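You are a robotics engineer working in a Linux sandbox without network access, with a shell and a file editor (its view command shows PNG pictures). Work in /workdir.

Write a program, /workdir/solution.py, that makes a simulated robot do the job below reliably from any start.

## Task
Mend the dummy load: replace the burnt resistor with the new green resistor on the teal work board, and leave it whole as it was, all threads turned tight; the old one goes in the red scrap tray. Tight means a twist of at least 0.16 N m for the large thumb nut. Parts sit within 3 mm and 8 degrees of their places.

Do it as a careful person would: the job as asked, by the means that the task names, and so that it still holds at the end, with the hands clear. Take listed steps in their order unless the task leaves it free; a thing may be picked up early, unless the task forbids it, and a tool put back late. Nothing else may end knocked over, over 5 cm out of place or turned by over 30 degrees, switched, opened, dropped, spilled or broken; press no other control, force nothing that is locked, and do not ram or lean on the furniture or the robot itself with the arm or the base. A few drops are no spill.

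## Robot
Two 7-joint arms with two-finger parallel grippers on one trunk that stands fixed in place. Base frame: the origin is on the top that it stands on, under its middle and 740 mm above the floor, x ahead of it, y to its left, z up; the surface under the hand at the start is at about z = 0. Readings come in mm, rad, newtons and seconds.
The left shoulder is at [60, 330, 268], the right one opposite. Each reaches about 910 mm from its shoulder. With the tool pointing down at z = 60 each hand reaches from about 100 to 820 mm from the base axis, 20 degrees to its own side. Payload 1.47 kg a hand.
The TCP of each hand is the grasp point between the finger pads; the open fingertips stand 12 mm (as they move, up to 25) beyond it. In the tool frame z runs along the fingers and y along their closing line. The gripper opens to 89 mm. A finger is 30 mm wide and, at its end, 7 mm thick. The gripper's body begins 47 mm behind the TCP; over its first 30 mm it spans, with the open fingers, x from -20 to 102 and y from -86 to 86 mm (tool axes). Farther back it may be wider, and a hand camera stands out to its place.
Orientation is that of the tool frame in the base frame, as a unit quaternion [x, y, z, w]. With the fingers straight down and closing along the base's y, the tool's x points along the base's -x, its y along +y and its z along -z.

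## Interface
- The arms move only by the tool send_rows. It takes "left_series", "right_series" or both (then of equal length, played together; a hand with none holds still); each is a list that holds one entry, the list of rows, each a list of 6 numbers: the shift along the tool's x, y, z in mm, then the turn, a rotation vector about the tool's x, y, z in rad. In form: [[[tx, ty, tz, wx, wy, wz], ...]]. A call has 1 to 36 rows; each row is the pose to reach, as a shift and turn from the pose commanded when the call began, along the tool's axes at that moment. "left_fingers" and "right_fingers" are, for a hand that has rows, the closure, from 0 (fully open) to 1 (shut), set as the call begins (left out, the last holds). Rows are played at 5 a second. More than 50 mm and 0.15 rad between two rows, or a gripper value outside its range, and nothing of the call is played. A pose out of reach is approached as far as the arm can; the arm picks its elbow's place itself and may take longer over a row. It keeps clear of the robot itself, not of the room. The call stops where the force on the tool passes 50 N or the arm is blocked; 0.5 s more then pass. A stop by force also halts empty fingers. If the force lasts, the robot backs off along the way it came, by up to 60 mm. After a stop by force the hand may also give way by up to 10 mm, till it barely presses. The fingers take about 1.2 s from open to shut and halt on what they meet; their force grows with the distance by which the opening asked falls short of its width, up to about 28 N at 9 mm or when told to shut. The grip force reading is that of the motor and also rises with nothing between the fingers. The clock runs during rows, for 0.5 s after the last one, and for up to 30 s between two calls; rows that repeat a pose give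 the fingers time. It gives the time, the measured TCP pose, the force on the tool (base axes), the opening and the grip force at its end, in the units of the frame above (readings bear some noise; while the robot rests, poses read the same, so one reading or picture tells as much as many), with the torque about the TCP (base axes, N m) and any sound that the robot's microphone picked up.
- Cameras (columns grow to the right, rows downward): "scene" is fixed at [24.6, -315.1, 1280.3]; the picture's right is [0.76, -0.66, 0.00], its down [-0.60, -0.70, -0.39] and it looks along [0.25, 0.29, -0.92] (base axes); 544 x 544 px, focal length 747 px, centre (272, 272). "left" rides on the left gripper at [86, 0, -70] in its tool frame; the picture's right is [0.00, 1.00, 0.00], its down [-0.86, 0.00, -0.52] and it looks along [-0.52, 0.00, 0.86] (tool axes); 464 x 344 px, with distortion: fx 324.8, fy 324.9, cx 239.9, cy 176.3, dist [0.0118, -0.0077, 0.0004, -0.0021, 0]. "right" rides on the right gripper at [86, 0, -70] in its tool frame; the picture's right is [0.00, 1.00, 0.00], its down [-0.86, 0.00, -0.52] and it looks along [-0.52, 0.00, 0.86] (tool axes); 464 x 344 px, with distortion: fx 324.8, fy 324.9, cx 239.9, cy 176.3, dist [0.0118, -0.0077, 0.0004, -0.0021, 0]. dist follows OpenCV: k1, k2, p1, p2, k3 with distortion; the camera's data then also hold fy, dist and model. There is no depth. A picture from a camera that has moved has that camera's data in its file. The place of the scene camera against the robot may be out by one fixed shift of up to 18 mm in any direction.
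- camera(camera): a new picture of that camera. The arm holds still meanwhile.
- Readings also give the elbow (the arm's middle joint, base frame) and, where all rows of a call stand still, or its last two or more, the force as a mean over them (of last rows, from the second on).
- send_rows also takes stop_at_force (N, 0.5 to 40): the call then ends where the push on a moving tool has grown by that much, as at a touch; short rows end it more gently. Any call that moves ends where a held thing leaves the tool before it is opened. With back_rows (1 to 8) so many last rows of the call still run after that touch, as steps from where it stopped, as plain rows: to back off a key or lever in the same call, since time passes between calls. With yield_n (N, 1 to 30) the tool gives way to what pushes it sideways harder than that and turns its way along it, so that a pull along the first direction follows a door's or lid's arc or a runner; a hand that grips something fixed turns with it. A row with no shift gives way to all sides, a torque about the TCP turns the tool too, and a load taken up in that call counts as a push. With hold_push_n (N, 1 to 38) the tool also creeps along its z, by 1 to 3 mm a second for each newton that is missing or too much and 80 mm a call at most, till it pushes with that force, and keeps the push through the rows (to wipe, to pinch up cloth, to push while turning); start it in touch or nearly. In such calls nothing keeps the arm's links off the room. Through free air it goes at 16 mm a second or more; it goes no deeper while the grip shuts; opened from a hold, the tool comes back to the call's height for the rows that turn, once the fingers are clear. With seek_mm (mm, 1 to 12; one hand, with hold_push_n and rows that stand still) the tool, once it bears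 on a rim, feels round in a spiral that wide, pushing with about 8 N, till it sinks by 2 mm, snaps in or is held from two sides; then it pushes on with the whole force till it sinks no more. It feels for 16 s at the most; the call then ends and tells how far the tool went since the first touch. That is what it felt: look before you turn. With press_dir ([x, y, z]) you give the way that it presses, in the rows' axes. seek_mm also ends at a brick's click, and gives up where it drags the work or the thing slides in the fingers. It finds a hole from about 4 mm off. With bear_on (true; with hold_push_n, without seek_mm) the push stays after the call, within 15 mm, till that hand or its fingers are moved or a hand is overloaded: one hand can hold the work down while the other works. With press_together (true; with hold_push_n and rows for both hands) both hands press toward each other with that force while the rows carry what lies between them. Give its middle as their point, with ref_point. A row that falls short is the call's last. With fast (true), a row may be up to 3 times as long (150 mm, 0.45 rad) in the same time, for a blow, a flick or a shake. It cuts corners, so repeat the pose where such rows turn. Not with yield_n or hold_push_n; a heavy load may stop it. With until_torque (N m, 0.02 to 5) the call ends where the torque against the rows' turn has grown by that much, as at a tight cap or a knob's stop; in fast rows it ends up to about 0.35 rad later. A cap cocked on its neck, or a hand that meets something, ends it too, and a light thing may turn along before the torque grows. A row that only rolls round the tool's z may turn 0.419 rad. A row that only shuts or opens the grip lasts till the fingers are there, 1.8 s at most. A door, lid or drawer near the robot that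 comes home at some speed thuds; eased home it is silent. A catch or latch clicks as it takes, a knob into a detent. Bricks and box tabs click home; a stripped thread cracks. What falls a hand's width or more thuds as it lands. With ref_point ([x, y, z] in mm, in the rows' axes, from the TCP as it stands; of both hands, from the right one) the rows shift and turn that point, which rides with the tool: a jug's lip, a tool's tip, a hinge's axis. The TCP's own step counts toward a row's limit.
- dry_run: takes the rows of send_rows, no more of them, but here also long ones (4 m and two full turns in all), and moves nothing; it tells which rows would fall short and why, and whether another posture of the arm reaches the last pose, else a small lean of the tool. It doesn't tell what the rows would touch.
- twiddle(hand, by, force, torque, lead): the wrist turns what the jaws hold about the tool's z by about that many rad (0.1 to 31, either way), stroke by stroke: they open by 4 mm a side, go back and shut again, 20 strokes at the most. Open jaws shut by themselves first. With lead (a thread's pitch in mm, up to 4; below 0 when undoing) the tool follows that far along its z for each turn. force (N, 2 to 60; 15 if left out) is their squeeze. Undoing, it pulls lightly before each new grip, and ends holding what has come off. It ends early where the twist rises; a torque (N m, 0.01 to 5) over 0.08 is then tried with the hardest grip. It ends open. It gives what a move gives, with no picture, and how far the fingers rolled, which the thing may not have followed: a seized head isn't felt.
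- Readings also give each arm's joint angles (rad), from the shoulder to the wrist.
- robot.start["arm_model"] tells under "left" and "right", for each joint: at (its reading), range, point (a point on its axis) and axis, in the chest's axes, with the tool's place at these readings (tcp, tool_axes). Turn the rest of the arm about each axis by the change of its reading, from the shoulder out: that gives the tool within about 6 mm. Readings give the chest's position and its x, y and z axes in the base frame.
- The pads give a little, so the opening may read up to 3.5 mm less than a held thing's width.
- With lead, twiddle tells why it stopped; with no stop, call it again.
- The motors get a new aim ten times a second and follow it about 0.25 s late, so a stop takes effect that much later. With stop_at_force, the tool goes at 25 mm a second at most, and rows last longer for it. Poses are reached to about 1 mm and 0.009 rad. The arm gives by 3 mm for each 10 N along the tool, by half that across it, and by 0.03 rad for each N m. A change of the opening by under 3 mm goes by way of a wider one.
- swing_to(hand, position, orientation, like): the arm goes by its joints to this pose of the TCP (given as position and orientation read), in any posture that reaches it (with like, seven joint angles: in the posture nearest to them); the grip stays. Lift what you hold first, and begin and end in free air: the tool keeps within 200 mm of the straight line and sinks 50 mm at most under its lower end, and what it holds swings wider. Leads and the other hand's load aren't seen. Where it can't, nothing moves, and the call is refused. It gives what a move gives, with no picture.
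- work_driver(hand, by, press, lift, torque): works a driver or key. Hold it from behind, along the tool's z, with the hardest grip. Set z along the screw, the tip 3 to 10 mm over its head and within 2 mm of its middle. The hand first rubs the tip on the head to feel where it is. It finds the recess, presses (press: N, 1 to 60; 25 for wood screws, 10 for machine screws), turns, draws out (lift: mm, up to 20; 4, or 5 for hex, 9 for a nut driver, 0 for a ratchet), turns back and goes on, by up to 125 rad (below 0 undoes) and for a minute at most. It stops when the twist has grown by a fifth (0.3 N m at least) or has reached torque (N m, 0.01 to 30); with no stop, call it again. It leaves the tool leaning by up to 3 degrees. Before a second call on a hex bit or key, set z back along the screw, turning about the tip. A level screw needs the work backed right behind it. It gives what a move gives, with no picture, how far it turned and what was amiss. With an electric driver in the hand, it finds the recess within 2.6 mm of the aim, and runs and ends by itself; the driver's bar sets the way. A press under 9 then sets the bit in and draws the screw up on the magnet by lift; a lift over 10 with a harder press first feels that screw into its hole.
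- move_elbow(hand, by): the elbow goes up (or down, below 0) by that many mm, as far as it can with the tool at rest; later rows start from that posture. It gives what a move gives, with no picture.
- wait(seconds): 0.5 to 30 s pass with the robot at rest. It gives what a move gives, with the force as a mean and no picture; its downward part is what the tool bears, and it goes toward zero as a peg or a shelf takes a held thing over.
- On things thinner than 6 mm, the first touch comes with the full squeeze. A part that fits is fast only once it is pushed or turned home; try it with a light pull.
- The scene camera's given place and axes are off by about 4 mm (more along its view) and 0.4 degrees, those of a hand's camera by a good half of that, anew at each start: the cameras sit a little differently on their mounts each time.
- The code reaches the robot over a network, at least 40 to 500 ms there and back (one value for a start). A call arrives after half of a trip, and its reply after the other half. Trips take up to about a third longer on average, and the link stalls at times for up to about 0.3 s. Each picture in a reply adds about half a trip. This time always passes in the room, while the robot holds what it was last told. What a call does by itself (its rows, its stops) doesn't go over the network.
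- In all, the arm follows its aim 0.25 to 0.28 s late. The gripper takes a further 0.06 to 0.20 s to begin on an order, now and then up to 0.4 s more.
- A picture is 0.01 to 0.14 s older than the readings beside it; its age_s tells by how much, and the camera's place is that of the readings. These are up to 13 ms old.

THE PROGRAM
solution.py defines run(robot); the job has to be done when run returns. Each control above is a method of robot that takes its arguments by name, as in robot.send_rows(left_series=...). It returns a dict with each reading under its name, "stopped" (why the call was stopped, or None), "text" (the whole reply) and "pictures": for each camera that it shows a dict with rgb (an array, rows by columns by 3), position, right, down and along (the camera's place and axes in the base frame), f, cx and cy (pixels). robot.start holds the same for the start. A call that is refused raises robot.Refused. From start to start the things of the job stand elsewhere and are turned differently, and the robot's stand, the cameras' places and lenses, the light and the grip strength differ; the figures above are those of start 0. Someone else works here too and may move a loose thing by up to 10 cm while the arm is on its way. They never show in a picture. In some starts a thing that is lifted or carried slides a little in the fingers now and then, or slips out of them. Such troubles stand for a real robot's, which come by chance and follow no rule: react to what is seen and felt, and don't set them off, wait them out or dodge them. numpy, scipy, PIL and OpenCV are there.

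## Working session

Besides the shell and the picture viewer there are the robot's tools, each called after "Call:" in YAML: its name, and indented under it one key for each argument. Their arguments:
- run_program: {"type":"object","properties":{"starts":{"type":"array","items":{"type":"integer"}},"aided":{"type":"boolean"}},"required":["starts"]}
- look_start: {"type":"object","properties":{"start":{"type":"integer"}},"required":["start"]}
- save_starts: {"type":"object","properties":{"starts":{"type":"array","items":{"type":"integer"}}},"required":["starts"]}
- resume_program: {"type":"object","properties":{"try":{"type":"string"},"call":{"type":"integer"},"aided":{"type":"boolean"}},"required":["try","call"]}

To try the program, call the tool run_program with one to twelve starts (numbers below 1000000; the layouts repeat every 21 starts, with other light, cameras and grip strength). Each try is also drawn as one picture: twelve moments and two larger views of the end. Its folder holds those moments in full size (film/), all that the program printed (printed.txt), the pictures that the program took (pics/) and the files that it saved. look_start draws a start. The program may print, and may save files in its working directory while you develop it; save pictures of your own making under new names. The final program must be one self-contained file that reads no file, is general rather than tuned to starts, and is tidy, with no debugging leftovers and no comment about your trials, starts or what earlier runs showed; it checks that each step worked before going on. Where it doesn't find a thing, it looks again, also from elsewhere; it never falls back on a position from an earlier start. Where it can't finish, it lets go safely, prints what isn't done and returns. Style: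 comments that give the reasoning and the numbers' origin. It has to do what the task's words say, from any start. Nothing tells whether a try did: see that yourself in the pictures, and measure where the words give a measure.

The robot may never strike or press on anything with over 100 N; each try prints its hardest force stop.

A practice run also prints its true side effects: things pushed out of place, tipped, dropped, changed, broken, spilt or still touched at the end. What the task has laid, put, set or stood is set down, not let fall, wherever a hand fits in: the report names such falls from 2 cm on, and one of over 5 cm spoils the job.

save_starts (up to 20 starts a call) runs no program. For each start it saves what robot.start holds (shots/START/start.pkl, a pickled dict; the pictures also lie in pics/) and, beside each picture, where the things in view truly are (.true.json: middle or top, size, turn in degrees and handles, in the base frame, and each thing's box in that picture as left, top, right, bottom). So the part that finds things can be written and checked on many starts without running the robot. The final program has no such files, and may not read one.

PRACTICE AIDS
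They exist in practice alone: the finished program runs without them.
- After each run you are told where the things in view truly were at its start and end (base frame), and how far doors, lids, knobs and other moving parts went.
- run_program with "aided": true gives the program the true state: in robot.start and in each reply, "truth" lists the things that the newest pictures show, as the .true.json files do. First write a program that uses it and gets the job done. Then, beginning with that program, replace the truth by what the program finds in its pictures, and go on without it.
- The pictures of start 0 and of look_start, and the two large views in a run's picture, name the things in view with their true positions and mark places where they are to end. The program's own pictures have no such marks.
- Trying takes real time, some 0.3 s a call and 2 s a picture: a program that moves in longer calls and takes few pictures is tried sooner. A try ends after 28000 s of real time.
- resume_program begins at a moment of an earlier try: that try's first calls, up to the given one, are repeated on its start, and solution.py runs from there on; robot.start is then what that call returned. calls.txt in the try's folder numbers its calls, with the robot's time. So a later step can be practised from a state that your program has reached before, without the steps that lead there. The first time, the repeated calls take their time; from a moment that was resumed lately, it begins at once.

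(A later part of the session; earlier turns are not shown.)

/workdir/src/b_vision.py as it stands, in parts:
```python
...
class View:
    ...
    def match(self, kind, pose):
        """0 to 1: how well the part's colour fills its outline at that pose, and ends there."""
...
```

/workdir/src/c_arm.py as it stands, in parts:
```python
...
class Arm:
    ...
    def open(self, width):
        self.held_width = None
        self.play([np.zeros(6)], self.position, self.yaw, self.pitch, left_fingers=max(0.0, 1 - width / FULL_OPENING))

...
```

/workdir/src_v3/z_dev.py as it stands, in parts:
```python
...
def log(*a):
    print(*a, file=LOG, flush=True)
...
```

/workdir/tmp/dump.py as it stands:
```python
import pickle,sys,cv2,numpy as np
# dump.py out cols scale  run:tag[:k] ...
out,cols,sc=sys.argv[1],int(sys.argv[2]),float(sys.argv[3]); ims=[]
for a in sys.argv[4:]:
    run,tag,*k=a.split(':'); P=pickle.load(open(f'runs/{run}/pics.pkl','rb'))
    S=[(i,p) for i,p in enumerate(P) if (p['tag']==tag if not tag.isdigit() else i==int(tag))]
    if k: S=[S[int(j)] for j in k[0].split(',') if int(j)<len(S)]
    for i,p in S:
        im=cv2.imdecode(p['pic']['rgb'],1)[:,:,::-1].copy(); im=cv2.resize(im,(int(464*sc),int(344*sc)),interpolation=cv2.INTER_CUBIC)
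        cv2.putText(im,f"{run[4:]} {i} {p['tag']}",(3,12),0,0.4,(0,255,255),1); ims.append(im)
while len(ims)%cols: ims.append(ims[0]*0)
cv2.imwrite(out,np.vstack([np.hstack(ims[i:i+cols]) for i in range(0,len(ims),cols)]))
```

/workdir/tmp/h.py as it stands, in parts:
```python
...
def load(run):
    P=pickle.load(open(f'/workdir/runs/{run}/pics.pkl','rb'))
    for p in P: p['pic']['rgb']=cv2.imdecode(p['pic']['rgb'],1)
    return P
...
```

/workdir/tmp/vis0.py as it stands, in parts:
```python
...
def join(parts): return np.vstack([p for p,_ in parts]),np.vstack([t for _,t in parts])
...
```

Call:
run_program:
  starts: [58,79,100,121,142,63,65,67,68,70]
  aided: true

```text
start 58: the program ran to its end; ended at 1072 s after 578 calls; force stops 0; side effects: none; picture: runs/027_start58/film.png
truly, at the start (base frame, mm): green resistor middle [305.0, -136.0, 41.0], turned -114.0 degrees; vented cover middle [364.0, 136.0, 68.0], turned -90.0 degrees; large thumb nut middle [364.0, 179.0, 110.0], turned -90.0 degrees; large thumb nut middle [364.0, 93.0, 110.0], turned -90.0 degrees; red scrap tray top [210.0, -13.0, 12.0], turned -81.0 degrees; dummy load base middle [364.0, 128.0, 64.0], turned -90.0 degrees; teal work board middle [374.0, 136.0, 12.0], turned -90.0 degrees; red scrap tray middle [209.0, -13.0, 21.0], turned 99.0 degrees; green t-shirt middle [328.0, -318.0, 42.0], its own corners (two of the hem, then the upper outer ends) [[292.0, -197.0, 2.0], [195.0, -351.0, 11.0], [265.0, -376.0, 11.0], [342.0, -265.0, 1.0]], the middle of its top edge [277.0, -423.0, 8.0], 12% lying open; dummy load leaflet middle [667.0, 54.0, 133.0], turned -91.0 degrees
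truly, at the end (base frame, mm): vented cover middle [364.0, 135.0, 68.0], turned -89.0 degrees; large thumb nut middle [364.0, 179.0, 110.0], turned -6.0 degrees; large thumb nut middle [364.0, 93.0, 110.0], turned 35.0 degrees; burnt resistor middle [175.0, -3.0, 17.0], turned 12.0 degrees; red scrap tray top [207.0, -13.0, 12.0], turned -82.0 degrees; red scrap tray middle [206.0, -13.0, 21.0], turned 98.0 degrees; dummy load base middle [364.0, 128.0, 64.0], turned -90.0 degrees; teal work board middle [374.0, 136.0, 12.0], turned -90.0 degrees; green t-shirt middle [328.0, -318.0, 42.0], its own corners (two of the hem, then the upper outer ends) [[292.0, -197.0, 2.0], [195.0, -351.0, 11.0], [265.0, -376.0, 11.0], [342.0, -265.0, 1.0]], the middle of its top edge [277.0, -423.0, 8.0], 12% lying open
The burnt resistor: it is not in the tray. Trying again.
The burnt resistor: it is not in the tray. Trying again.
The dummy load is mended, and the burnt resistor is in the scrap tray.
wall 1163 sim 1072 pics 85

start 79: the program ran to its end; ended at 1093 s after 661 calls; force stops 0; side effects: none; picture: runs/027_start79/film.png
truly, at the start (base frame, mm): green resistor middle [305.0, -136.0, 41.0], turned -114.0 degrees; vented cover middle [364.0, 136.0, 68.0], turned -90.0 degrees; large thumb nut middle [364.0, 179.0, 110.0], turned -90.0 degrees; large thumb nut middle [364.0, 93.0, 110.0], turned -90.0 degrees; red scrap tray top [210.0, -13.0, 12.0], turned -81.0 degrees; dummy load base middle [364.0, 128.0, 64.0], turned -90.0 degrees; teal work board middle [374.0, 136.0, 12.0], turned -90.0 degrees; red scrap tray middle [209.0, -13.0, 21.0], turned 99.0 degrees; orange t-shirt middle [278.0, 598.0, 51.0], its own corners (two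 of the hem, then the upper outer ends) [[279.0, 684.0, 1.0], [250.0, 646.0, 2.0], [187.0, 520.0, 1.0], [208.0, 664.0, 1.0]], the middle of its top edge [241.0, 544.0, 77.0], 11% lying open; green t-shirt middle [328.0, -318.0, 42.0], its own corners (two of the hem, then the upper outer ends) [[292.0, -197.0, 2.0], [195.0, -351.0, 11.0], [265.0, -376.0, 11.0], [342.0, -265.0, 1.0]], the middle of its top edge [277.0, -423.0, 8.0], 12% lying open; dummy load leaflet middle [667.0, 54.0, 133.0], turned -91.0 degrees
truly, at the end (base frame, mm): vented cover middle [364.0, 137.0, 68.0], turned -90.0 degrees; large thumb nut middle [364.0, 179.0, 110.0], turned -51.0 degrees; large thumb nut middle [364.0, 93.0, 110.0], turned 35.0 degrees; burnt resistor middle [196.0, -11.0, 20.0], turned 14.0 degrees; red scrap tray top [208.0, -13.0, 12.0], turned -82.0 degrees; red scrap tray middle [207.0, -13.0, 21.0], turned 98.0 degrees; dummy load base middle [364.0, 128.0, 64.0], turned -90.0 degrees; teal work board middle [374.0, 136.0, 12.0], turned -90.0 degrees; green t-shirt middle [328.0, -318.0, 42.0], its own corners (two of the hem, then the upper outer ends) [[292.0, -197.0, 2.0], [195.0, -351.0, 11.0], [265.0, -376.0, 11.0], [342.0, -265.0, 1.0]], the middle of its top edge [277.0, -423.0, 8.0], 12% lying open
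The cover: it slipped out of the fingers. Trying again.
The burnt resistor: it is not in the tray. Trying again.
The burnt resistor: the fingers could not get round it. Trying again.
The first nut: it slipped out of the fingers. Trying again.
The first nut: stopped in row 1 (left hand): the held thing left the tool; the commanded pose is now the measured one. Trying again.
The first nut: it has to be stood up first. Trying again.
The first nut: it has to be stood up first. Trying again.
The dummy load is mended, and the burnt resistor is in the scrap tray.
wall 1246 sim 1093 pics 100

start 100: the program ran to its end; ended at 1087 s after 577 calls; force stops 0; side effects: none; picture: runs/027_start100/film.png
truly, at the start (base frame, mm): green resistor middle [305.0, -136.0, 41.0], turned -114.0 degrees; vented cover middle [364.0, 136.0, 68.0], turned -90.0 degrees; large thumb nut middle [364.0, 179.0, 110.0], turned -90.0 degrees; large thumb nut middle [364.0, 93.0, 110.0], turned -90.0 degrees; red scrap tray top [210.0, -13.0, 12.0], turned -81.0 degrees; dummy load base middle [364.0, 128.0, 64.0], turned -90.0 degrees; teal work board middle [374.0, 136.0, 12.0], turned -90.0 degrees; red scrap tray middle [209.0, -13.0, 21.0], turned 99.0 degrees; dummy load leaflet middle [667.0, 54.0, 133.0], turned -91.0 degrees; green t-shirt middle [329.0, -318.0, 42.0], its own corners (two of the hem, then the upper outer ends) [[293.0, -197.0, 2.0], [195.0, -351.0, 11.0], [265.0, -376.0, 11.0], [343.0, -264.0, 1.0]], the middle of its top edge [277.0, -423.0, 8.0], 12% lying open; orange t-shirt middle [278.0, 598.0, 51.0], its own corners (two of the hem, then the upper outer ends) [[279.0, 684.0, 1.0], [250.0, 646.0, 2.0], [187.0, 520.0, 1.0],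 [207.0, 664.0, 1.0]], the middle of its top edge [241.0, 544.0, 77.0], 11% lying open
truly, at the end (base frame, mm): vented cover middle [365.0, 136.0, 68.0], turned -90.0 degrees; large thumb nut middle [364.0, 179.0, 110.0], turned -6.0 degrees; large thumb nut middle [364.0, 93.0, 110.0], turned 125.0 degrees; burnt resistor middle [207.0, -8.0, 22.0], turned 8.0 degrees; red scrap tray top [208.0, -13.0, 12.0], turned -82.0 degrees; red scrap tray middle [206.0, -13.0, 21.0], turned 98.0 degrees; dummy load base middle [364.0, 128.0, 64.0], turned -90.0 degrees; teal work board middle [374.0, 136.0, 12.0], turned -90.0 degrees; green t-shirt middle [329.0, -318.0, 42.0], its own corners (two of the hem, then the upper outer ends) [[293.0, -197.0, 2.0], [195.0, -351.0, 11.0], [265.0, -376.0, 11.0], [343.0, -264.0, 1.0]], the middle of its top edge [277.0, -423.0, 8.0], 12% lying open
The burnt resistor: it is not in the tray. Trying again.
The burnt resistor: the fingers could not get round it. Trying again.
The burnt resistor: the fingers did not shut on it. Trying again.
The dummy load is mended, and the burnt resistor is in the scrap tray.
wall 1175 sim 1087 pics 85

start 121: the program ran to its end; ended at 1168 s after 573 calls; force stops 0; side effects: none; picture: runs/027_start121/film.png
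truly, at the start (base frame, mm): green resistor middle [305.0, -136.0, 41.0], turned -114.0 degrees; vented cover middle [364.0, 136.0, 68.0], turned -90.0 degrees; large thumb nut middle [364.0, 179.0, 110.0], turned -90.0 degrees; large thumb nut middle [364.0, 93.0, 110.0], turned -90.0 degrees; red scrap tray top [210.0, -13.0, 12.0], turned -81.0 degrees; dummy load base middle [364.0, 128.0, 64.0], turned -90.0 degrees; teal work board middle [374.0, 136.0, 12.0], turned -90.0 degrees; green t-shirt middle [329.0, -318.0, 42.0], its own corners (two of the hem, then the upper outer ends) [[293.0, -197.0, 2.0], [195.0, -351.0, 11.0], [265.0, -376.0, 11.0], [343.0, -264.0, 1.0]], the middle of its top edge [277.0, -423.0, 8.0], 12% lying open; red scrap tray middle [209.0, -13.0, 21.0], turned 99.0 degrees; dummy load leaflet middle [667.0, 54.0, 133.0], turned -91.0 degrees
truly, at the end (base frame, mm): vented cover middle [365.0, 136.0, 68.0], turned -90.0 degrees; large thumb nut middle [364.0, 179.0, 110.0], turned -9.0 degrees; large thumb nut middle [364.0, 93.0, 110.0], turned 35.0 degrees; burnt resistor middle [176.0, -7.0, 17.0], turned -174.0 degrees; red scrap tray top [208.0, -13.0, 12.0], turned -82.0 degrees; red scrap tray middle [206.0, -13.0, 21.0], turned 98.0 degrees; dummy load base middle [364.0, 128.0, 64.0], turned -90.0 degrees; teal work board middle [374.0, 136.0, 12.0], turned -90.0 degrees; green t-shirt middle [329.0, -318.0, 42.0], its own corners (two of the hem, then the upper outer ends) [[293.0, -197.0, 2.0], [195.0, -351.0, 11.0], [265.0, -376.0, 11.0], [343.0, -264.0, 1.0]], the middle of its top edge [277.0, -423.0, 8.0], 12% lying open
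The burnt resistor: it is not in the tray. Trying again.
The new resistor: it slipped out of the fingers. Trying again.
The dummy load is mended, and the burnt resistor is in the scrap tray.
wall 1248 sim 1168 pics 88

start 142: the program ran to its end; ended at 1012 s after 567 calls; force stops 0; side effects: none; picture: runs/027_start142/film.png
truly, at the start (base frame, mm): green resistor middle [305.0, -136.0, 41.0], turned -114.0 degrees; vented cover middle [364.0, 136.0, 68.0], turned -90.0 degrees; large thumb nut middle [364.0, 179.0, 110.0], turned -90.0 degrees; large thumb nut middle [364.0, 93.0, 110.0], turned -90.0 degrees; red scrap tray top [210.0, -13.0, 12.0], turned -81.0 degrees; dummy load base middle [364.0, 128.0, 64.0], turned -90.0 degrees; teal work board middle [374.0, 136.0, 12.0], turned -90.0 degrees; red scrap tray middle [209.0, -13.0, 21.0], turned 99.0 degrees; orange t-shirt middle [278.0, 598.0, 51.0], its own corners (two of the hem, then the upper outer ends) [[279.0, 684.0, 1.0], [250.0, 646.0, 2.0], [187.0, 520.0, 1.0], [207.0, 664.0, 1.0]], the middle of its top edge [241.0, 544.0, 77.0], 11% lying open; green t-shirt middle [329.0, -318.0, 42.0], its own corners (two of the hem, then the upper outer ends) [[293.0, -197.0, 2.0], [195.0, -351.0, 11.0], [265.0, -376.0, 11.0], [343.0, -264.0, 1.0]], the middle of its top edge [277.0, -423.0, 8.0], 12% lying open; folded blue t-shirt middle [582.0, 587.0, 29.0], turned -89.0 degrees; dummy load leaflet middle [667.0, 54.0, 133.0], turned -91.0 degrees; folded blue t-shirt middle [588.0, 594.0, 10.0], turned -91.0 degrees
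truly, at the end (base frame, mm): vented cover middle [364.0, 136.0, 68.0], turned -90.0 degrees; large thumb nut middle [364.0, 179.0, 110.0], turned -10.0 degrees; large thumb nut middle [364.0, 93.0, 110.0], turned 124.0 degrees; burnt resistor middle [197.0, -7.0, 20.0], turned 11.0 degrees; red scrap tray top [208.0, -13.0, 12.0], turned -82.0 degrees; red scrap tray middle [206.0, -13.0, 21.0], turned 98.0 degrees; dummy load base middle [364.0, 128.0, 64.0], turned -90.0 degrees; teal work board middle [374.0, 136.0, 12.0], turned -90.0 degrees; green t-shirt middle [329.0, -318.0, 42.0], its own corners (two of the hem, then the upper outer ends) [[293.0, -197.0, 2.0], [195.0, -351.0, 11.0], [265.0, -376.0, 11.0], [343.0, -264.0, 1.0]], the middle of its top edge [277.0, -423.0, 8.0], 12% lying open
The burnt resistor: it is not in the tray. Trying again.
The burnt resistor: the fingers did not shut on it. Trying again.
The burnt resistor: the fingers could not get round it. Trying again.
The dummy load is mended, and the burnt resistor is in the scrap tray.
wall 1130 sim 1012 pics 81

start 63: the program ran to its end; ended at 853 s after 614 calls; force stops 0; side effects: none; picture: runs/027_start63/film.png
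truly, at the start (base frame, mm): green resistor middle [233.0, -31.0, 41.0], turned -142.0 degrees; vented cover middle [364.0, 86.0, 68.0], turned -90.0 degrees; large thumb nut middle [364.0, 129.0, 110.0], turned -90.0 degrees; large thumb nut middle [364.0, 43.0, 110.0], turned -90.0 degrees; red scrap tray top [439.0, -119.0, 13.0], turned 90.0 degrees; dummy load base middle [364.0, 78.0, 64.0], turned -90.0 degrees; teal work board middle [374.0, 86.0, 12.0], turned -90.0 degrees; red scrap tray middle [439.0, -119.0, 22.0], turned -90.0 degrees; dummy load leaflet middle [661.0, 75.0, 133.0], turned -87.0 degrees; green t-shirt middle [329.0, -368.0, 42.0], its own corners (two of the hem, then the upper outer ends) [[293.0, -247.0, 2.0], [195.0, -401.0, 11.0], [265.0, -426.0, 11.0], [343.0, -314.0, 1.0]], the middle of its top edge [277.0, -473.0, 8.0], 12% lying open; orange t-shirt middle [278.0, 548.0, 51.0], its own corners (two of the hem, then the upper outer ends) [[279.0, 634.0, 1.0], [250.0, 596.0, 2.0], [187.0, 470.0, 1.0], [207.0, 614.0, 1.0]], the middle of its top edge [241.0, 494.0, 77.0], 11% lying open; folded blue t-shirt middle [582.0, 537.0, 29.0], turned -89.0 degrees
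truly, at the end (base frame, mm): green resistor middle [364.0, 148.0, 65.0], turned -90.0 degrees; green resistor middle [364.0, 110.0, 65.0], turned -90.0 degrees; green resistor middle [233.0, -31.0, 41.0], turned -142.0 degrees; green resistor middle [364.0, 24.0, 65.0], turned -90.0 degrees; vented cover middle [432.0, 287.0, 32.0], turned -79.0 degrees; large thumb nut middle [346.0, -153.0, 16.0], turned 67.0 degrees; large thumb nut middle [263.0, -140.0, 16.0], turned 128.0 degrees; burnt resistor middle [364.0, 62.0, 65.0], turned -90.0 degrees; red scrap tray top [439.0, -119.0, 13.0], turned 90.0 degrees; dummy load base middle [364.0, 78.0, 64.0], turned -90.0 degrees; teal work board middle [374.0, 86.0, 12.0], turned -90.0 degrees; dummy load leaflet middle [661.0, 75.0, 133.0], turned -87.0 degrees; orange t-shirt middle [278.0, 548.0, 51.0], its own corners (two of the hem, then the upper outer ends) [[279.0, 634.0, 1.0], [250.0, 596.0, 2.0], [187.0, 470.0, 1.0], [207.0, 614.0, 1.0]], the middle of its top edge [241.0, 494.0, 77.0], 11% lying open; folded blue t-shirt middle [582.0, 537.0, 29.0], turned -89.0 degrees; folded blue t-shirt middle [588.0, 544.0, 10.0], turned -91.0 degrees
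The cover: it slipped out of the fingers. Trying again.
The cover: the fingers could not get round it. Trying again.
The cover: the fingers could not get round it. Trying again.
The cover: the fingers could not get round it. Trying again.
The cover: the fingers did not shut on it. Trying again.
The cover: the fingers did not shut on it. Trying again.
The cover: the fingers did not shut on it. Trying again.
The cover: the fingers did not shut on it. Trying again.
The cover: the fingers did not shut on it. Trying again.
The cover: the fingers did not shut on it. Trying again.
The cover: the fingers did not shut on it. Trying again.
The cover: the fingers did not shut on it. Trying again.
Stopped: the cover did not get there in 12 tries. Not done: take off the cover; take out the burnt resistor; plug in the new resistor; put the cover back; screw on and tighten the first nut; screw on and tighten the second nut; check the closed load; leave the burnt resistor in the scrap tray.
wall 895 sim 853 pics 136

start 65: the program ran to its end; ended at 770 s after 450 calls; force stops 0; side effects: none; picture: runs/027_start65/film.png
truly, at the start (base frame, mm): green resistor middle [271.0, 153.0, 41.0], turned -107.0 degrees; vented cover middle [364.0, 136.0, 68.0], turned -90.0 degrees; large thumb nut middle [364.0, 179.0, 110.0], turned -90.0 degrees; large thumb nut middle [364.0, 93.0, 110.0], turned -90.0 degrees; red scrap tray top [397.0, -49.0, 13.0], turned 99.0 degrees; dummy load leaflet middle [652.0, 113.0, 133.0], turned -90.0 degrees; red scrap tray middle [397.0, -49.0, 22.0], turned -81.0 degrees; dummy load base middle [364.0, 128.0, 64.0], turned -90.0 degrees; teal work board middle [374.0, 136.0, 12.0], turned -90.0 degrees; folded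 blue t-shirt middle [583.0, 587.0, 29.0], turned -89.0 degrees; orange t-shirt middle [278.0, 598.0, 51.0], its own corners (two of the hem, then the upper outer ends) [[279.0, 684.0, 1.0], [250.0, 646.0, 2.0], [187.0, 520.0, 1.0], [208.0, 664.0, 1.0]], the middle of its top edge [241.0, 544.0, 77.0], 11% lying open; folded blue t-shirt middle [588.0, 593.0, 10.0], turned -91.0 degrees; green t-shirt middle [328.0, -318.0, 42.0], its own corners (two of the hem, then the upper outer ends) [[292.0, -197.0, 2.0], [195.0, -351.0, 11.0], [265.0, -376.0, 11.0], [342.0, -265.0, 1.0]], the middle of its top edge [277.0, -423.0, 8.0], 12% lying open
truly, at the end (base frame, mm): vented cover middle [365.0, 136.0, 68.0], turned -90.0 degrees; large thumb nut middle [364.0, 179.0, 110.0], turned 80.0 degrees; large thumb nut middle [364.0, 93.0, 110.0], turned -11.0 degrees; burnt resistor middle [397.0, -49.0, 45.0], turned -81.0 degrees; red scrap tray top [397.0, -49.0, 13.0], turned 99.0 degrees; red scrap tray middle [397.0, -49.0, 22.0], turned -81.0 degrees; dummy load base middle [364.0, 128.0, 64.0], turned -90.0 degrees; teal work board middle [374.0, 136.0, 12.0], turned -90.0 degrees; dummy load leaflet middle [652.0, 113.0, 133.0], turned -90.0 degrees; green t-shirt middle [328.0, -318.0, 42.0], its own corners (two of the hem, then the upper outer ends) [[292.0, -197.0, 2.0], [195.0, -351.0, 11.0], [265.0, -376.0, 11.0], [342.0, -265.0, 1.0]], the middle of its top edge [277.0, -423.0, 8.0], 12% lying open
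The dummy load is mended, and the burnt resistor is in the scrap tray.
wall 909 sim 770 pics 57

start 67: the program ran to its end; ended at 790 s after 455 calls; force stops 0; side effects: none; picture: runs/027_start67/film.png
truly, at the start (base frame, mm): green resistor middle [263.0, 20.0, 41.0], turned 32.0 degrees; vented cover middle [364.0, 36.0, 68.0], turned -90.0 degrees; large thumb nut middle [364.0, 79.0, 110.0], turned -90.0 degrees; large thumb nut middle [364.0, -7.0, 110.0], turned -90.0 degrees; red scrap tray top [219.0, -124.0, 13.0], turned -1.0 degrees; red scrap tray middle [219.0, -124.0, 22.0], turned 179.0 degrees; dummy load leaflet middle [655.0, 45.0, 133.0], turned -89.0 degrees; dummy load base middle [364.0, 28.0, 64.0], turned -90.0 degrees; teal work board middle [374.0, 36.0, 12.0], turned -90.0 degrees; green t-shirt middle [328.0, -418.0, 42.0], its own corners (two of the hem, then the upper outer ends) [[292.0, -297.0, 2.0], [195.0, -451.0, 11.0], [265.0, -476.0, 11.0], [342.0, -365.0, 1.0]], the middle of its top edge [277.0, -523.0, 8.0], 12% lying open; folded blue t-shirt middle [583.0, 487.0, 29.0], turned -89.0 degrees; orange t-shirt middle [278.0, 498.0, 51.0], its own corners (two of the hem, then the upper outer ends) [[279.0, 584.0, 1.0], [250.0, 546.0, 2.0], [187.0, 420.0, 1.0], [208.0, 564.0, 1.0]], the middle of its top edge [241.0, 444.0, 77.0], 11% lying open; folded blue t-shirt middle [588.0, 493.0, 10.0], turned -91.0 degrees
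truly, at the end (base frame, mm): vented cover middle [365.0, 35.0, 68.0], turned -90.0 degrees; large thumb nut middle [364.0, 79.0, 110.0], turned 0.0 degrees; large thumb nut middle [364.0, -7.0, 110.0], turned -34.0 degrees; burnt resistor middle [220.0, -124.0, 45.0], turned -1.0 degrees; red scrap tray top [219.0, -124.0, 13.0], turned -1.0 degrees; red scrap tray middle [219.0, -124.0, 22.0], turned 179.0 degrees; dummy load base middle [364.0, 28.0, 64.0], turned -90.0 degrees; teal work board middle [374.0, 36.0, 12.0], turned -90.0 degrees; green t-shirt middle [328.0, -418.0, 42.0], its own corners (two of the hem, then the upper outer ends) [[292.0, -297.0, 2.0], [195.0, -451.0, 11.0], [265.0, -476.0, 11.0], [342.0, -365.0, 1.0]], the middle of its top edge [277.0, -523.0, 8.0], 12% lying open
The dummy load is mended, and the burnt resistor is in the scrap tray.
wall 895 sim 790 pics 59

start 68: the program ran to its end; ended at 810 s after 463 calls; force stops 0; side effects: none; picture: runs/027_start68/film.png
truly, at the start (base frame, mm): green resistor middle [236.0, -196.0, 41.0], turned 122.0 degrees; vented cover middle [364.0, 36.0, 68.0], turned -90.0 degrees; large thumb nut middle [364.0, 79.0, 110.0], turned -90.0 degrees; large thumb nut middle [364.0, -7.0, 110.0], turned -90.0 degrees; red scrap tray top [241.0, 8.0, 13.0], turned -161.0 degrees; dummy load base middle [364.0, 28.0, 64.0], turned -90.0 degrees; dummy load leaflet middle [654.0, 77.0, 133.0], turned -88.0 degrees; teal work board middle [374.0, 36.0, 12.0], turned -90.0 degrees; red scrap tray middle [241.0, 8.0, 22.0], turned 19.0 degrees; green t-shirt middle [328.0, -418.0, 42.0], its own corners (two of the hem, then the upper outer ends) [[292.0, -297.0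, 2.0], [195.0, -451.0, 11.0], [265.0, -476.0, 11.0], [342.0, -365.0, 1.0]], the middle of its top edge [277.0, -523.0, 8.0], 12% lying open; folded blue t-shirt middle [583.0, 487.0, 29.0], turned -89.0 degrees; folded blue t-shirt middle [588.0, 493.0, 10.0], turned -91.0 degrees
truly, at the end (base frame, mm): vented cover middle [365.0, 36.0, 68.0], turned -90.0 degrees; large thumb nut middle [364.0, 79.0, 110.0], turned -2.0 degrees; large thumb nut middle [364.0, -7.0, 110.0], turned -35.0 degrees; burnt resistor middle [242.0, 8.0, 45.0], turned 19.0 degrees; red scrap tray top [241.0, 8.0, 13.0], turned -161.0 degrees; red scrap tray middle [241.0, 8.0, 22.0], turned 19.0 degrees; dummy load base middle [364.0, 28.0, 64.0], turned -90.0 degrees; teal work board middle [374.0, 36.0, 12.0], turned -90.0 degrees
The dummy load is mended, and the burnt resistor is in the scrap tray.
wall 918 sim 810 pics 61

start 70: the program ran to its end; ended at 874 s after 490 calls; force stops 0; side effects: none; picture: runs/027_start70/film.png
truly, at the start (base frame, mm): green resistor middle [447.0, -40.0, 41.0], turned -38.0 degrees; vented cover middle [364.0, -14.0, 68.0], turned -90.0 degrees; large thumb nut middle [364.0, 29.0, 110.0], turned -90.0 degrees; large thumb nut middle [364.0, -57.0, 110.0], turned -90.0 degrees; red scrap tray top [217.0, -215.0, 13.0], turned -120.0 degrees; dummy load base middle [364.0, -22.0, 64.0], turned -90.0 degrees; teal work board middle [374.0, -14.0, 12.0], turned -90.0 degrees; red scrap tray middle [217.0, -215.0, 22.0], turned 60.0 degrees; dummy load leaflet middle [662.0, -4.0, 133.0], turned -91.0 degrees; green t-shirt middle [329.0, -468.0, 42.0], its own corners (two of the hem, then the upper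 outer ends) [[293.0, -347.0, 2.0], [195.0, -501.0, 11.0], [265.0, -526.0, 11.0], [343.0, -414.0, 1.0]], the middle of its top edge [277.0, -573.0, 8.0], 12% lying open; orange t-shirt middle [278.0, 448.0, 51.0], its own corners (two of the hem, then the upper outer ends) [[279.0, 534.0, 1.0], [250.0, 496.0, 2.0], [187.0, 370.0, 1.0], [207.0, 514.0, 1.0]], the middle of its top edge [241.0, 394.0, 77.0], 11% lying open
truly, at the end (base frame, mm): vented cover middle [365.0, -14.0, 68.0], turned -90.0 degrees; large thumb nut middle [364.0, 29.0, 110.0], turned -44.0 degrees; large thumb nut middle [364.0, -57.0, 110.0], turned 159.0 degrees; burnt resistor middle [217.0, -216.0, 45.0], turned -120.0 degrees; red scrap tray top [217.0, -215.0, 13.0], turned -120.0 degrees; red scrap tray middle [217.0, -215.0, 22.0], turned 60.0 degrees; dummy load base middle [364.0, -22.0, 64.0], turned -90.0 degrees; green t-shirt middle [329.0, -468.0, 42.0], its own corners (two of the hem, then the upper outer ends) [[293.0, -347.0, 2.0], [195.0, -501.0, 11.0], [265.0, -526.0, 11.0], [343.0, -414.0, 1.0]], the middle of its top edge [277.0, -573.0, 8.0], 12% lying open; teal work board middle [374.0, -14.0, 12.0], turned -90.0 degrees
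The first nut: it slipped out of the fingers. Trying again.
The dummy load is mended, and the burnt resistor is in the scrap tray.
wall 975 sim 874 pics 62
```

```bash
cd /workdir; grep -n -A22 "reach_for cover" runs/027_start63/log.txt | head -30 | cut -c1-250; grep -n "^PIC" runs/027_start63/log.txt | sed -n '17,26p'; python3 tmp/dump.py tmp/o.png 3 1 027_start63:19 027_start63:20 027_start63:21 027_start63:22 027_start63:23 027_start63:26; python3 - <<'E'
import pickle
P=pickle.load(open('/workdir/runs/027_start63/pics.pkl','rb'))
print([t for t in P[22]['truth'] if 'cover' in t['name']])
E
```

```text
188:== t290 reach_for cover
189-#170 t292.4 send_rows {'left_fingers': 1.0} p [364.1  86.7 104.7] yaw -90 q3 -0.0 q7 -0.9 F [0.4 0.6 0.2] Tz 0.07 w 46.0 
190-#171 t294.1 send_rows {'stop_at_force': 15} p [363.3  86.3 130.8] yaw -90 q3 -0.0 q7 -0.9 F [ 0.9 -0.8 -2.1] Tz -0.01 w 46.0 
191-#172 t295.9 send_rows {} p [363.2  87.5 221.8] yaw -90 q3 -0.0 q7 -0.9 F [-0.3 -0.4 -1.9] Tz -0.01 w 46.0 
192-== t296 pick_up cover
193-  spot cover [370.6 278.8  79. ] [1.0, -0.0, 0.0] yaw -0 pitch 0
194-#174 t298.9 send_rows {} p [444.5  87.  220.7] yaw -90 q3 -0.1 q7 -1.0 F [-0.3 -0.2 -2.3] Tz 0.01 w 46.0 
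195-#175 t301.2 send_rows {} p [369.3 278.3 222.1] yaw -90 q3 -0.3 q7 -1.2 F [-0.2 -0.2 -1.6] Tz 0.02 w 46.0 
196-#176 t303.1 send_rows {} p [370.7 278.6 222. ] yaw -49 q3 -0.2 q7 -0.6 F [0.8 0.7 0.2] Tz 0.02 w 0.0 ['heard: thud', 'stopped in row 7 (left hand): the held thing left the tool; the commanded pose is now the measured one']
197-#177 t304.7 wait {'seconds': 1.0} p [370.7 278.7 221.9] yaw -49 q3 -0.2 q7 -0.6 F [-0.7 -0.1  1. ] Tz -0.04 w 0.0 
198-  !! lay_down Setback('it slipped out of the fingers')
199-#178 t305.5 swing_to {'hand': 'left'} p [370.7 278.7 221.9] yaw -49 q3 -0.2 q7 -0.6 F [-0.1  0.3  0.3] Tz 0.0 w 0.0 
200-#179 t307.4 send_rows {} p [360.1 130.  328.1] yaw -34 q3 0.1 q7 -0.1 F [ 0.3 -0.1  0.7] Tz -0.01 w 0.0 
201-#180 t308.4 swing_to {'hand': 'left'} p [359.9 130.4 327.9] yaw -34 q3 0.0 q7 -0.0 F [ 0.2 -0.1 -0.3] Tz -0.02 w 0.0 
202-#182 t311.0 send_rows {} p [364.1  66.5 214.4] yaw -90 q3 0.0 q7 -0.9 F [-0.1 -0.4  0.5] Tz 0.02 w 0.0 
203-PIC 21 take_off_cover>find>confirm
204-  cand cover [('0.96/0.48', [553.4, 170.0, 70.4], [0.26, 0.97, 0.02]), ('0.96/0.42', [552.6, 168.2, 70.0], [0.29, 0.96, 0.0])] err [ 121.4 -117.     3.4] tilt 90
205-#185 t315.1 send_rows {} p [381.8  95.4 214.5] yaw 25 q3 0.1 q7 1.0 F [0.5 0.3 0.2] Tz 0.0 w 0.0 
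206-PIC 22 take_off_cover>find>confirm
207-  cand cover [] 
208-#187 t317.0 send_rows {} p [326.4  87.6 224.9] yaw 0 q3 0.3 q7 1.1 F [ 0.   0.  -0.4] Tz 0.03 w 0.0 
209-PIC 23 take_off_cover>find>look_down
210-  cand cover [] 
--
436:== t564 reach_for cover
437-#394 t566.0 send_rows {'left_fingers': 1.0} p [425.1 278.6  79.8] yaw -78 q3 -1.4 q7 -0.3 F [-0.3 -0.2 -0.6] Tz -0.02 w 0.0 
438-#395 t567.8 send_rows {'left_fingers': 0.24} p [425.1 278.6  79.9] yaw -78 q3 -1.4 q7 -0.3 F [-0.2  0.1  0.8] Tz -0.01 w 67.3 
439-  !! pick_up Setback('the fingers did not shut on it')
440-#396 t569.4 send_rows {} p [423.8 278.4 213.6] yaw -78 q3 -1.1 q7 -0.4 F [-0.3 -0.1  0.2] Tz 0.02 w 67.3 
441-#397 t571.5 send_rows {} p [361.3 129.9 328.7] yaw -34 q3 -0.9 q7 0.5 F [ 0.6 -0.3  0. ] Tz 0.0 w 67.3 
168:PIC 16 lay_down>find>confirm
172:PIC 17 take_off_cover>find>confirm
177:PIC 18 take_off_cover>find>confirm
182:PIC 19 take_off_cover>pick_up>reach_for>stays
185:PIC 20 take_off_cover>pick_up>reach_for>stays
203:PIC 21 take_off_cover>find>confirm
206:PIC 22 take_off_cover>find>confirm
209:PIC 23 take_off_cover>find>look_down
212:PIC 24 take_off_cover>find>look_down
215:PIC 25 take_off_cover>find>confirm
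[{'name': 'vented cover', 'centre': [432.0, 287.0, 32.0], 'size': [164.0, 46.0, 70.0], 'yaw': -79.0, 'tilt': 90, 'foot_top_z': [9.0, 55.0]}]
```

View /workdir/tmp/o.png

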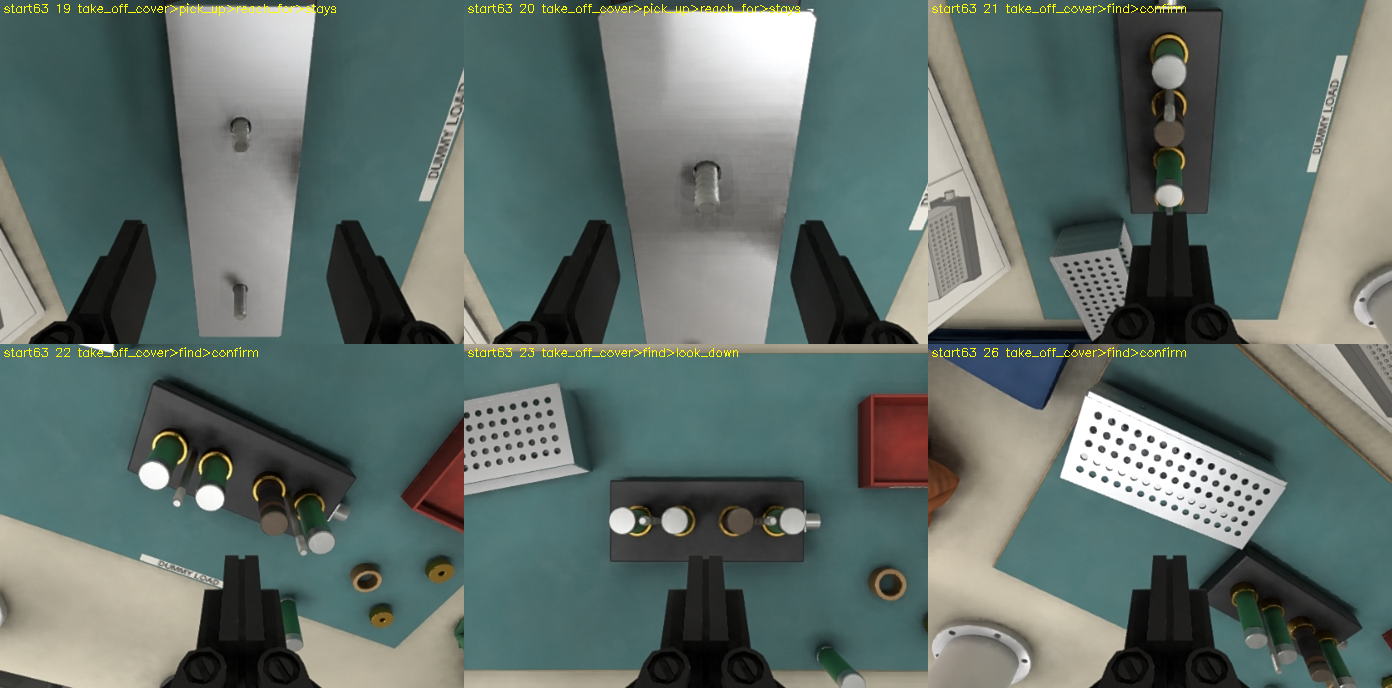

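```bash
cd /workdir; python3 - <<'E'
import glob,re,pickle
for f in sorted(glob.glob('runs/*/log.txt')):
    L=open(f).read().split('\n'); part=None; P=None
    for i,l in enumerate(L):
        m=re.match(r'== t(\d+) reach_for (.*)',l)
        if m: part=m.group(2); t0=int(m.group(1)); i0=i
        if part=='cover' and '!!' in l and ('slipped' in l or 'left the tool' in l) and not ('!!' in L[i-1]):
            prev=[x for x in L[i0:i] if x.startswith('#')]
            ps=[(float(re.search(r' t([\d.]+)',x).group(1))-t0).__round__(1).__str__()+re.sub(r'\.\d|\s+(?=\s)','',re.search(r' p (\[.*?\])',x).group(1))+re.search(r'yaw (\S+)',x).group(1) for x in prev if 'wait' not in x]
            P=P or pickle.load(open(f.replace('log.txt','pics.pkl'),'rb'))
            k=int([x for x in L[i:] if x.startswith('PIC')][0].split()[1])
            T=[t for p in P[k:k+6] for t in (p['truth'] or []) if t['name']=='vented cover'][:1]
            print(f.split('/')[1],' '.join(ps),'=>',[(t['centre'],t['yaw'],t['tilt']) for t in T])
E
grep -l "cover" runs/*/printed.txt | xargs grep -l -E "Stopped|FAILED|CRASH"
```

```text
013_start27 2.7[378 227 80]0 4.8[379 228 105]0 7.0[378 228 222]0 => [([381.0, 228.0, 44.0], 0.0, 0)]
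013_start27 3.0[379 228 79]1 5.1[380 227 104]1 7.3[379 228 222. ]1 => [([384.0, 232.0, 44.0], 3.0, 0)]
013_start27 2.6[383 232 80]3 4.7[383 232. 105]3 6.8[384 232 223. ]3 10.3[384 233. 221]-89 => [([383.0, 228.0, 44.0], -59.0, 0)]
013_start37 2.5[363 135 104]-90 4.5[363 137 129]-90 6.9[364 136. 222]-90 => [([370.0, 130.0, 85.0], -90.0, 20)]
015_start24 2.1[364 136 104]-90 3.9[364 136 130]-90 5.7[365 136 223]-90 8.7[347 341 221]-90 12.5[348 341 223]-0 => [([349.0, 341.0, 44.0], -11.0, 0)]
016_start24 2.0[363 136 103]-90 3.8[364 135 128]-90 5.6[363 136. 220]-90 8.9[444 136. 220]-90 11.5[371 352 220]-90 15.5[372 352 220]0 => [([377.0, 409.0, 32.0], -10.0, 90)]
020_start44 2.4[363 135 103]-90 4.3[362 136 128]-90 6.3[363 137 219]-90 9.8[283 136 222]-90 12.4[359 328 220]-90 15.9[359 328 220]-0 19.1[361 328. 170]-0 => [([360.0, 328.0, 44.0], 0.0, 0)]
020_start46 2.6[363 36 103]-90 4.4[364 37 129]-90 6.2[363 36 220]-90 9.1[444 36 221. ]-90 11.6[379 233 220]-90 14.8[380 233. 221]-0 19.8[381 233 117. ]0 => [([382.0, 234.0, 44.0], 0.0, 0)]
020_start48 2.5[376 235 79]0 4.4[378 236 105]0 6.4[378. 236 222]0 9.5[377 235 221. ]-75 => [([376.0, 237.0, 44.0], -37.0, 0)]
020_start51 2.6[372 233 80]-0 4.4[373 232 104]-0 6.3[373 235 221]-0 9.5[371 234. 221. ]-86 => [([371.0, 235.0, 44.0], -56.0, 0)]
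026_start59 2.8[364 34 102]-90 4.7[364 35 129]-90 6.6[364 35. 218]-90 => [([364.0, 36.0, 68.0], -90.0, 0)]
027_start63 2.4[364 86 104]-90 4.1[363 86 130]-90 5.9[363 87 221]-90 8.9[444 87. 220]-90 11.2[369 278 222]-90 13.1[370 278 222. ]-49 => [([432.0, 287.0, 32.0], -79.0, 90)]
027_start79 2.4[363 135 102]-90 4.2[362 137 127]-90 6.0[363 134. 222. ]-90 8.8[444 136 220. ]-90 11.2[369 326 219]-90 15.0[370. 328. 221]-0 => [([370.0, 327.0, 44.0], -9.0, 0)]
runs/010_start10/printed.txt
runs/011_start27/printed.txt
runs/011_start32/printed.txt
runs/013_start32/printed.txt
runs/013_start37/printed.txt
runs/016_start24/printed.txt
runs/027_start63/printed.txt
```

```bash
cd /workdir; python3 - <<'E'
import glob,re,pickle,numpy as np
n=0
for f in sorted(glob.glob('runs/*/pics.pkl')):
    r=f.split('/')[1]
    if r[:3] not in ('011','013','020','026','027'): continue
    P=pickle.load(open(f,'rb')); n+=1
    last={}
    for i,p in enumerate(P):
        for name in ('red scrap tray','dummy load base','green resistor','vented cover'):
            T=[t for t in (p['truth'] or []) if t['name']==name and 'centre' in t and t['centre'][2]<(50 if name!='dummy load base' else 99)]
            if len(T)!=1: continue
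            c=np.array(T[0]['centre'])
            if name in last and np.linalg.norm(c-last[name][0])>8 and T[0].get('tilt',0)<15: print(r,name,last[name][1],'->',i,p['tag'],last[name][0],c)
            last[name]=c,i
print(n)
E
```

```text
011_start24 vented cover 36 -> 38 lay_down>find>confirm [340. 337.  44.] [365. 337.  44.]
020_start44 green resistor 61 -> 62 empty_hand>lay_down>find>confirm [278.  47.  19.] [312.   3.  41.]
026_start66 vented cover 34 -> 35 pick_up>reach_for>stays [365. 348.  44.] [424. 274.  44.]
52
```

```bash
cd /workdir && cat build.sh && ls src runs | head -80 && wc -l src/*.py && cp -r src src_v4
```

```text
#!/bin/bash
# build.sh [extra files in src]
cd /workdir/src; cat a_head.py b_vision.py c_arm.py d_bench.py e_job.py "$@" > ../solution.py; python3 -c "
import ast;ast.parse(open('/workdir/solution.py').read())" && wc -l ../solution.py
runs:
002_start0
003_start0
004_start0
005_start0
006_start0
006_start1
006_start2
007_start10
007_start11
007_start12
007_start13
007_start2
007_start3
007_start4
007_start5
007_start6
007_start7
007_start8
007_start9
008_start0
008_start1
008_start10
008_start11
008_start2
008_start3
008_start4
008_start5
008_start6
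008_start7
008_start8
008_start9
010_start0
010_start10
010_start8
011_start10
011_start22
011_start23
011_start24
011_start25
011_start26
011_start27
011_start28
011_start30
011_start32
011_start33
011_start37
012_start0
013_start10
013_start22
013_start24
013_start27
013_start32
013_start37
014_start32
015_start10
015_start23
015_start24
015_start25
015_start28
015_start30
016_start10
016_start23
016_start24
016_start25
016_start28
016_start30
017_start10
017_start23
017_start24
017_start25
017_start28
017_start30
018_start1
018_start23
018_start25
018_start28
018_start3
018_start30
018_start5
   87 src/a_head.py
  467 src/b_vision.py
  215 src/c_arm.py
  491 src/d_bench.py
  367 src/e_job.py
   47 src/x_drop.py
    9 src/x_dry.py
   34 src/x_reach.py
   19 src/x_torque.py
   73 src/z_dev.py
 1809 total
```

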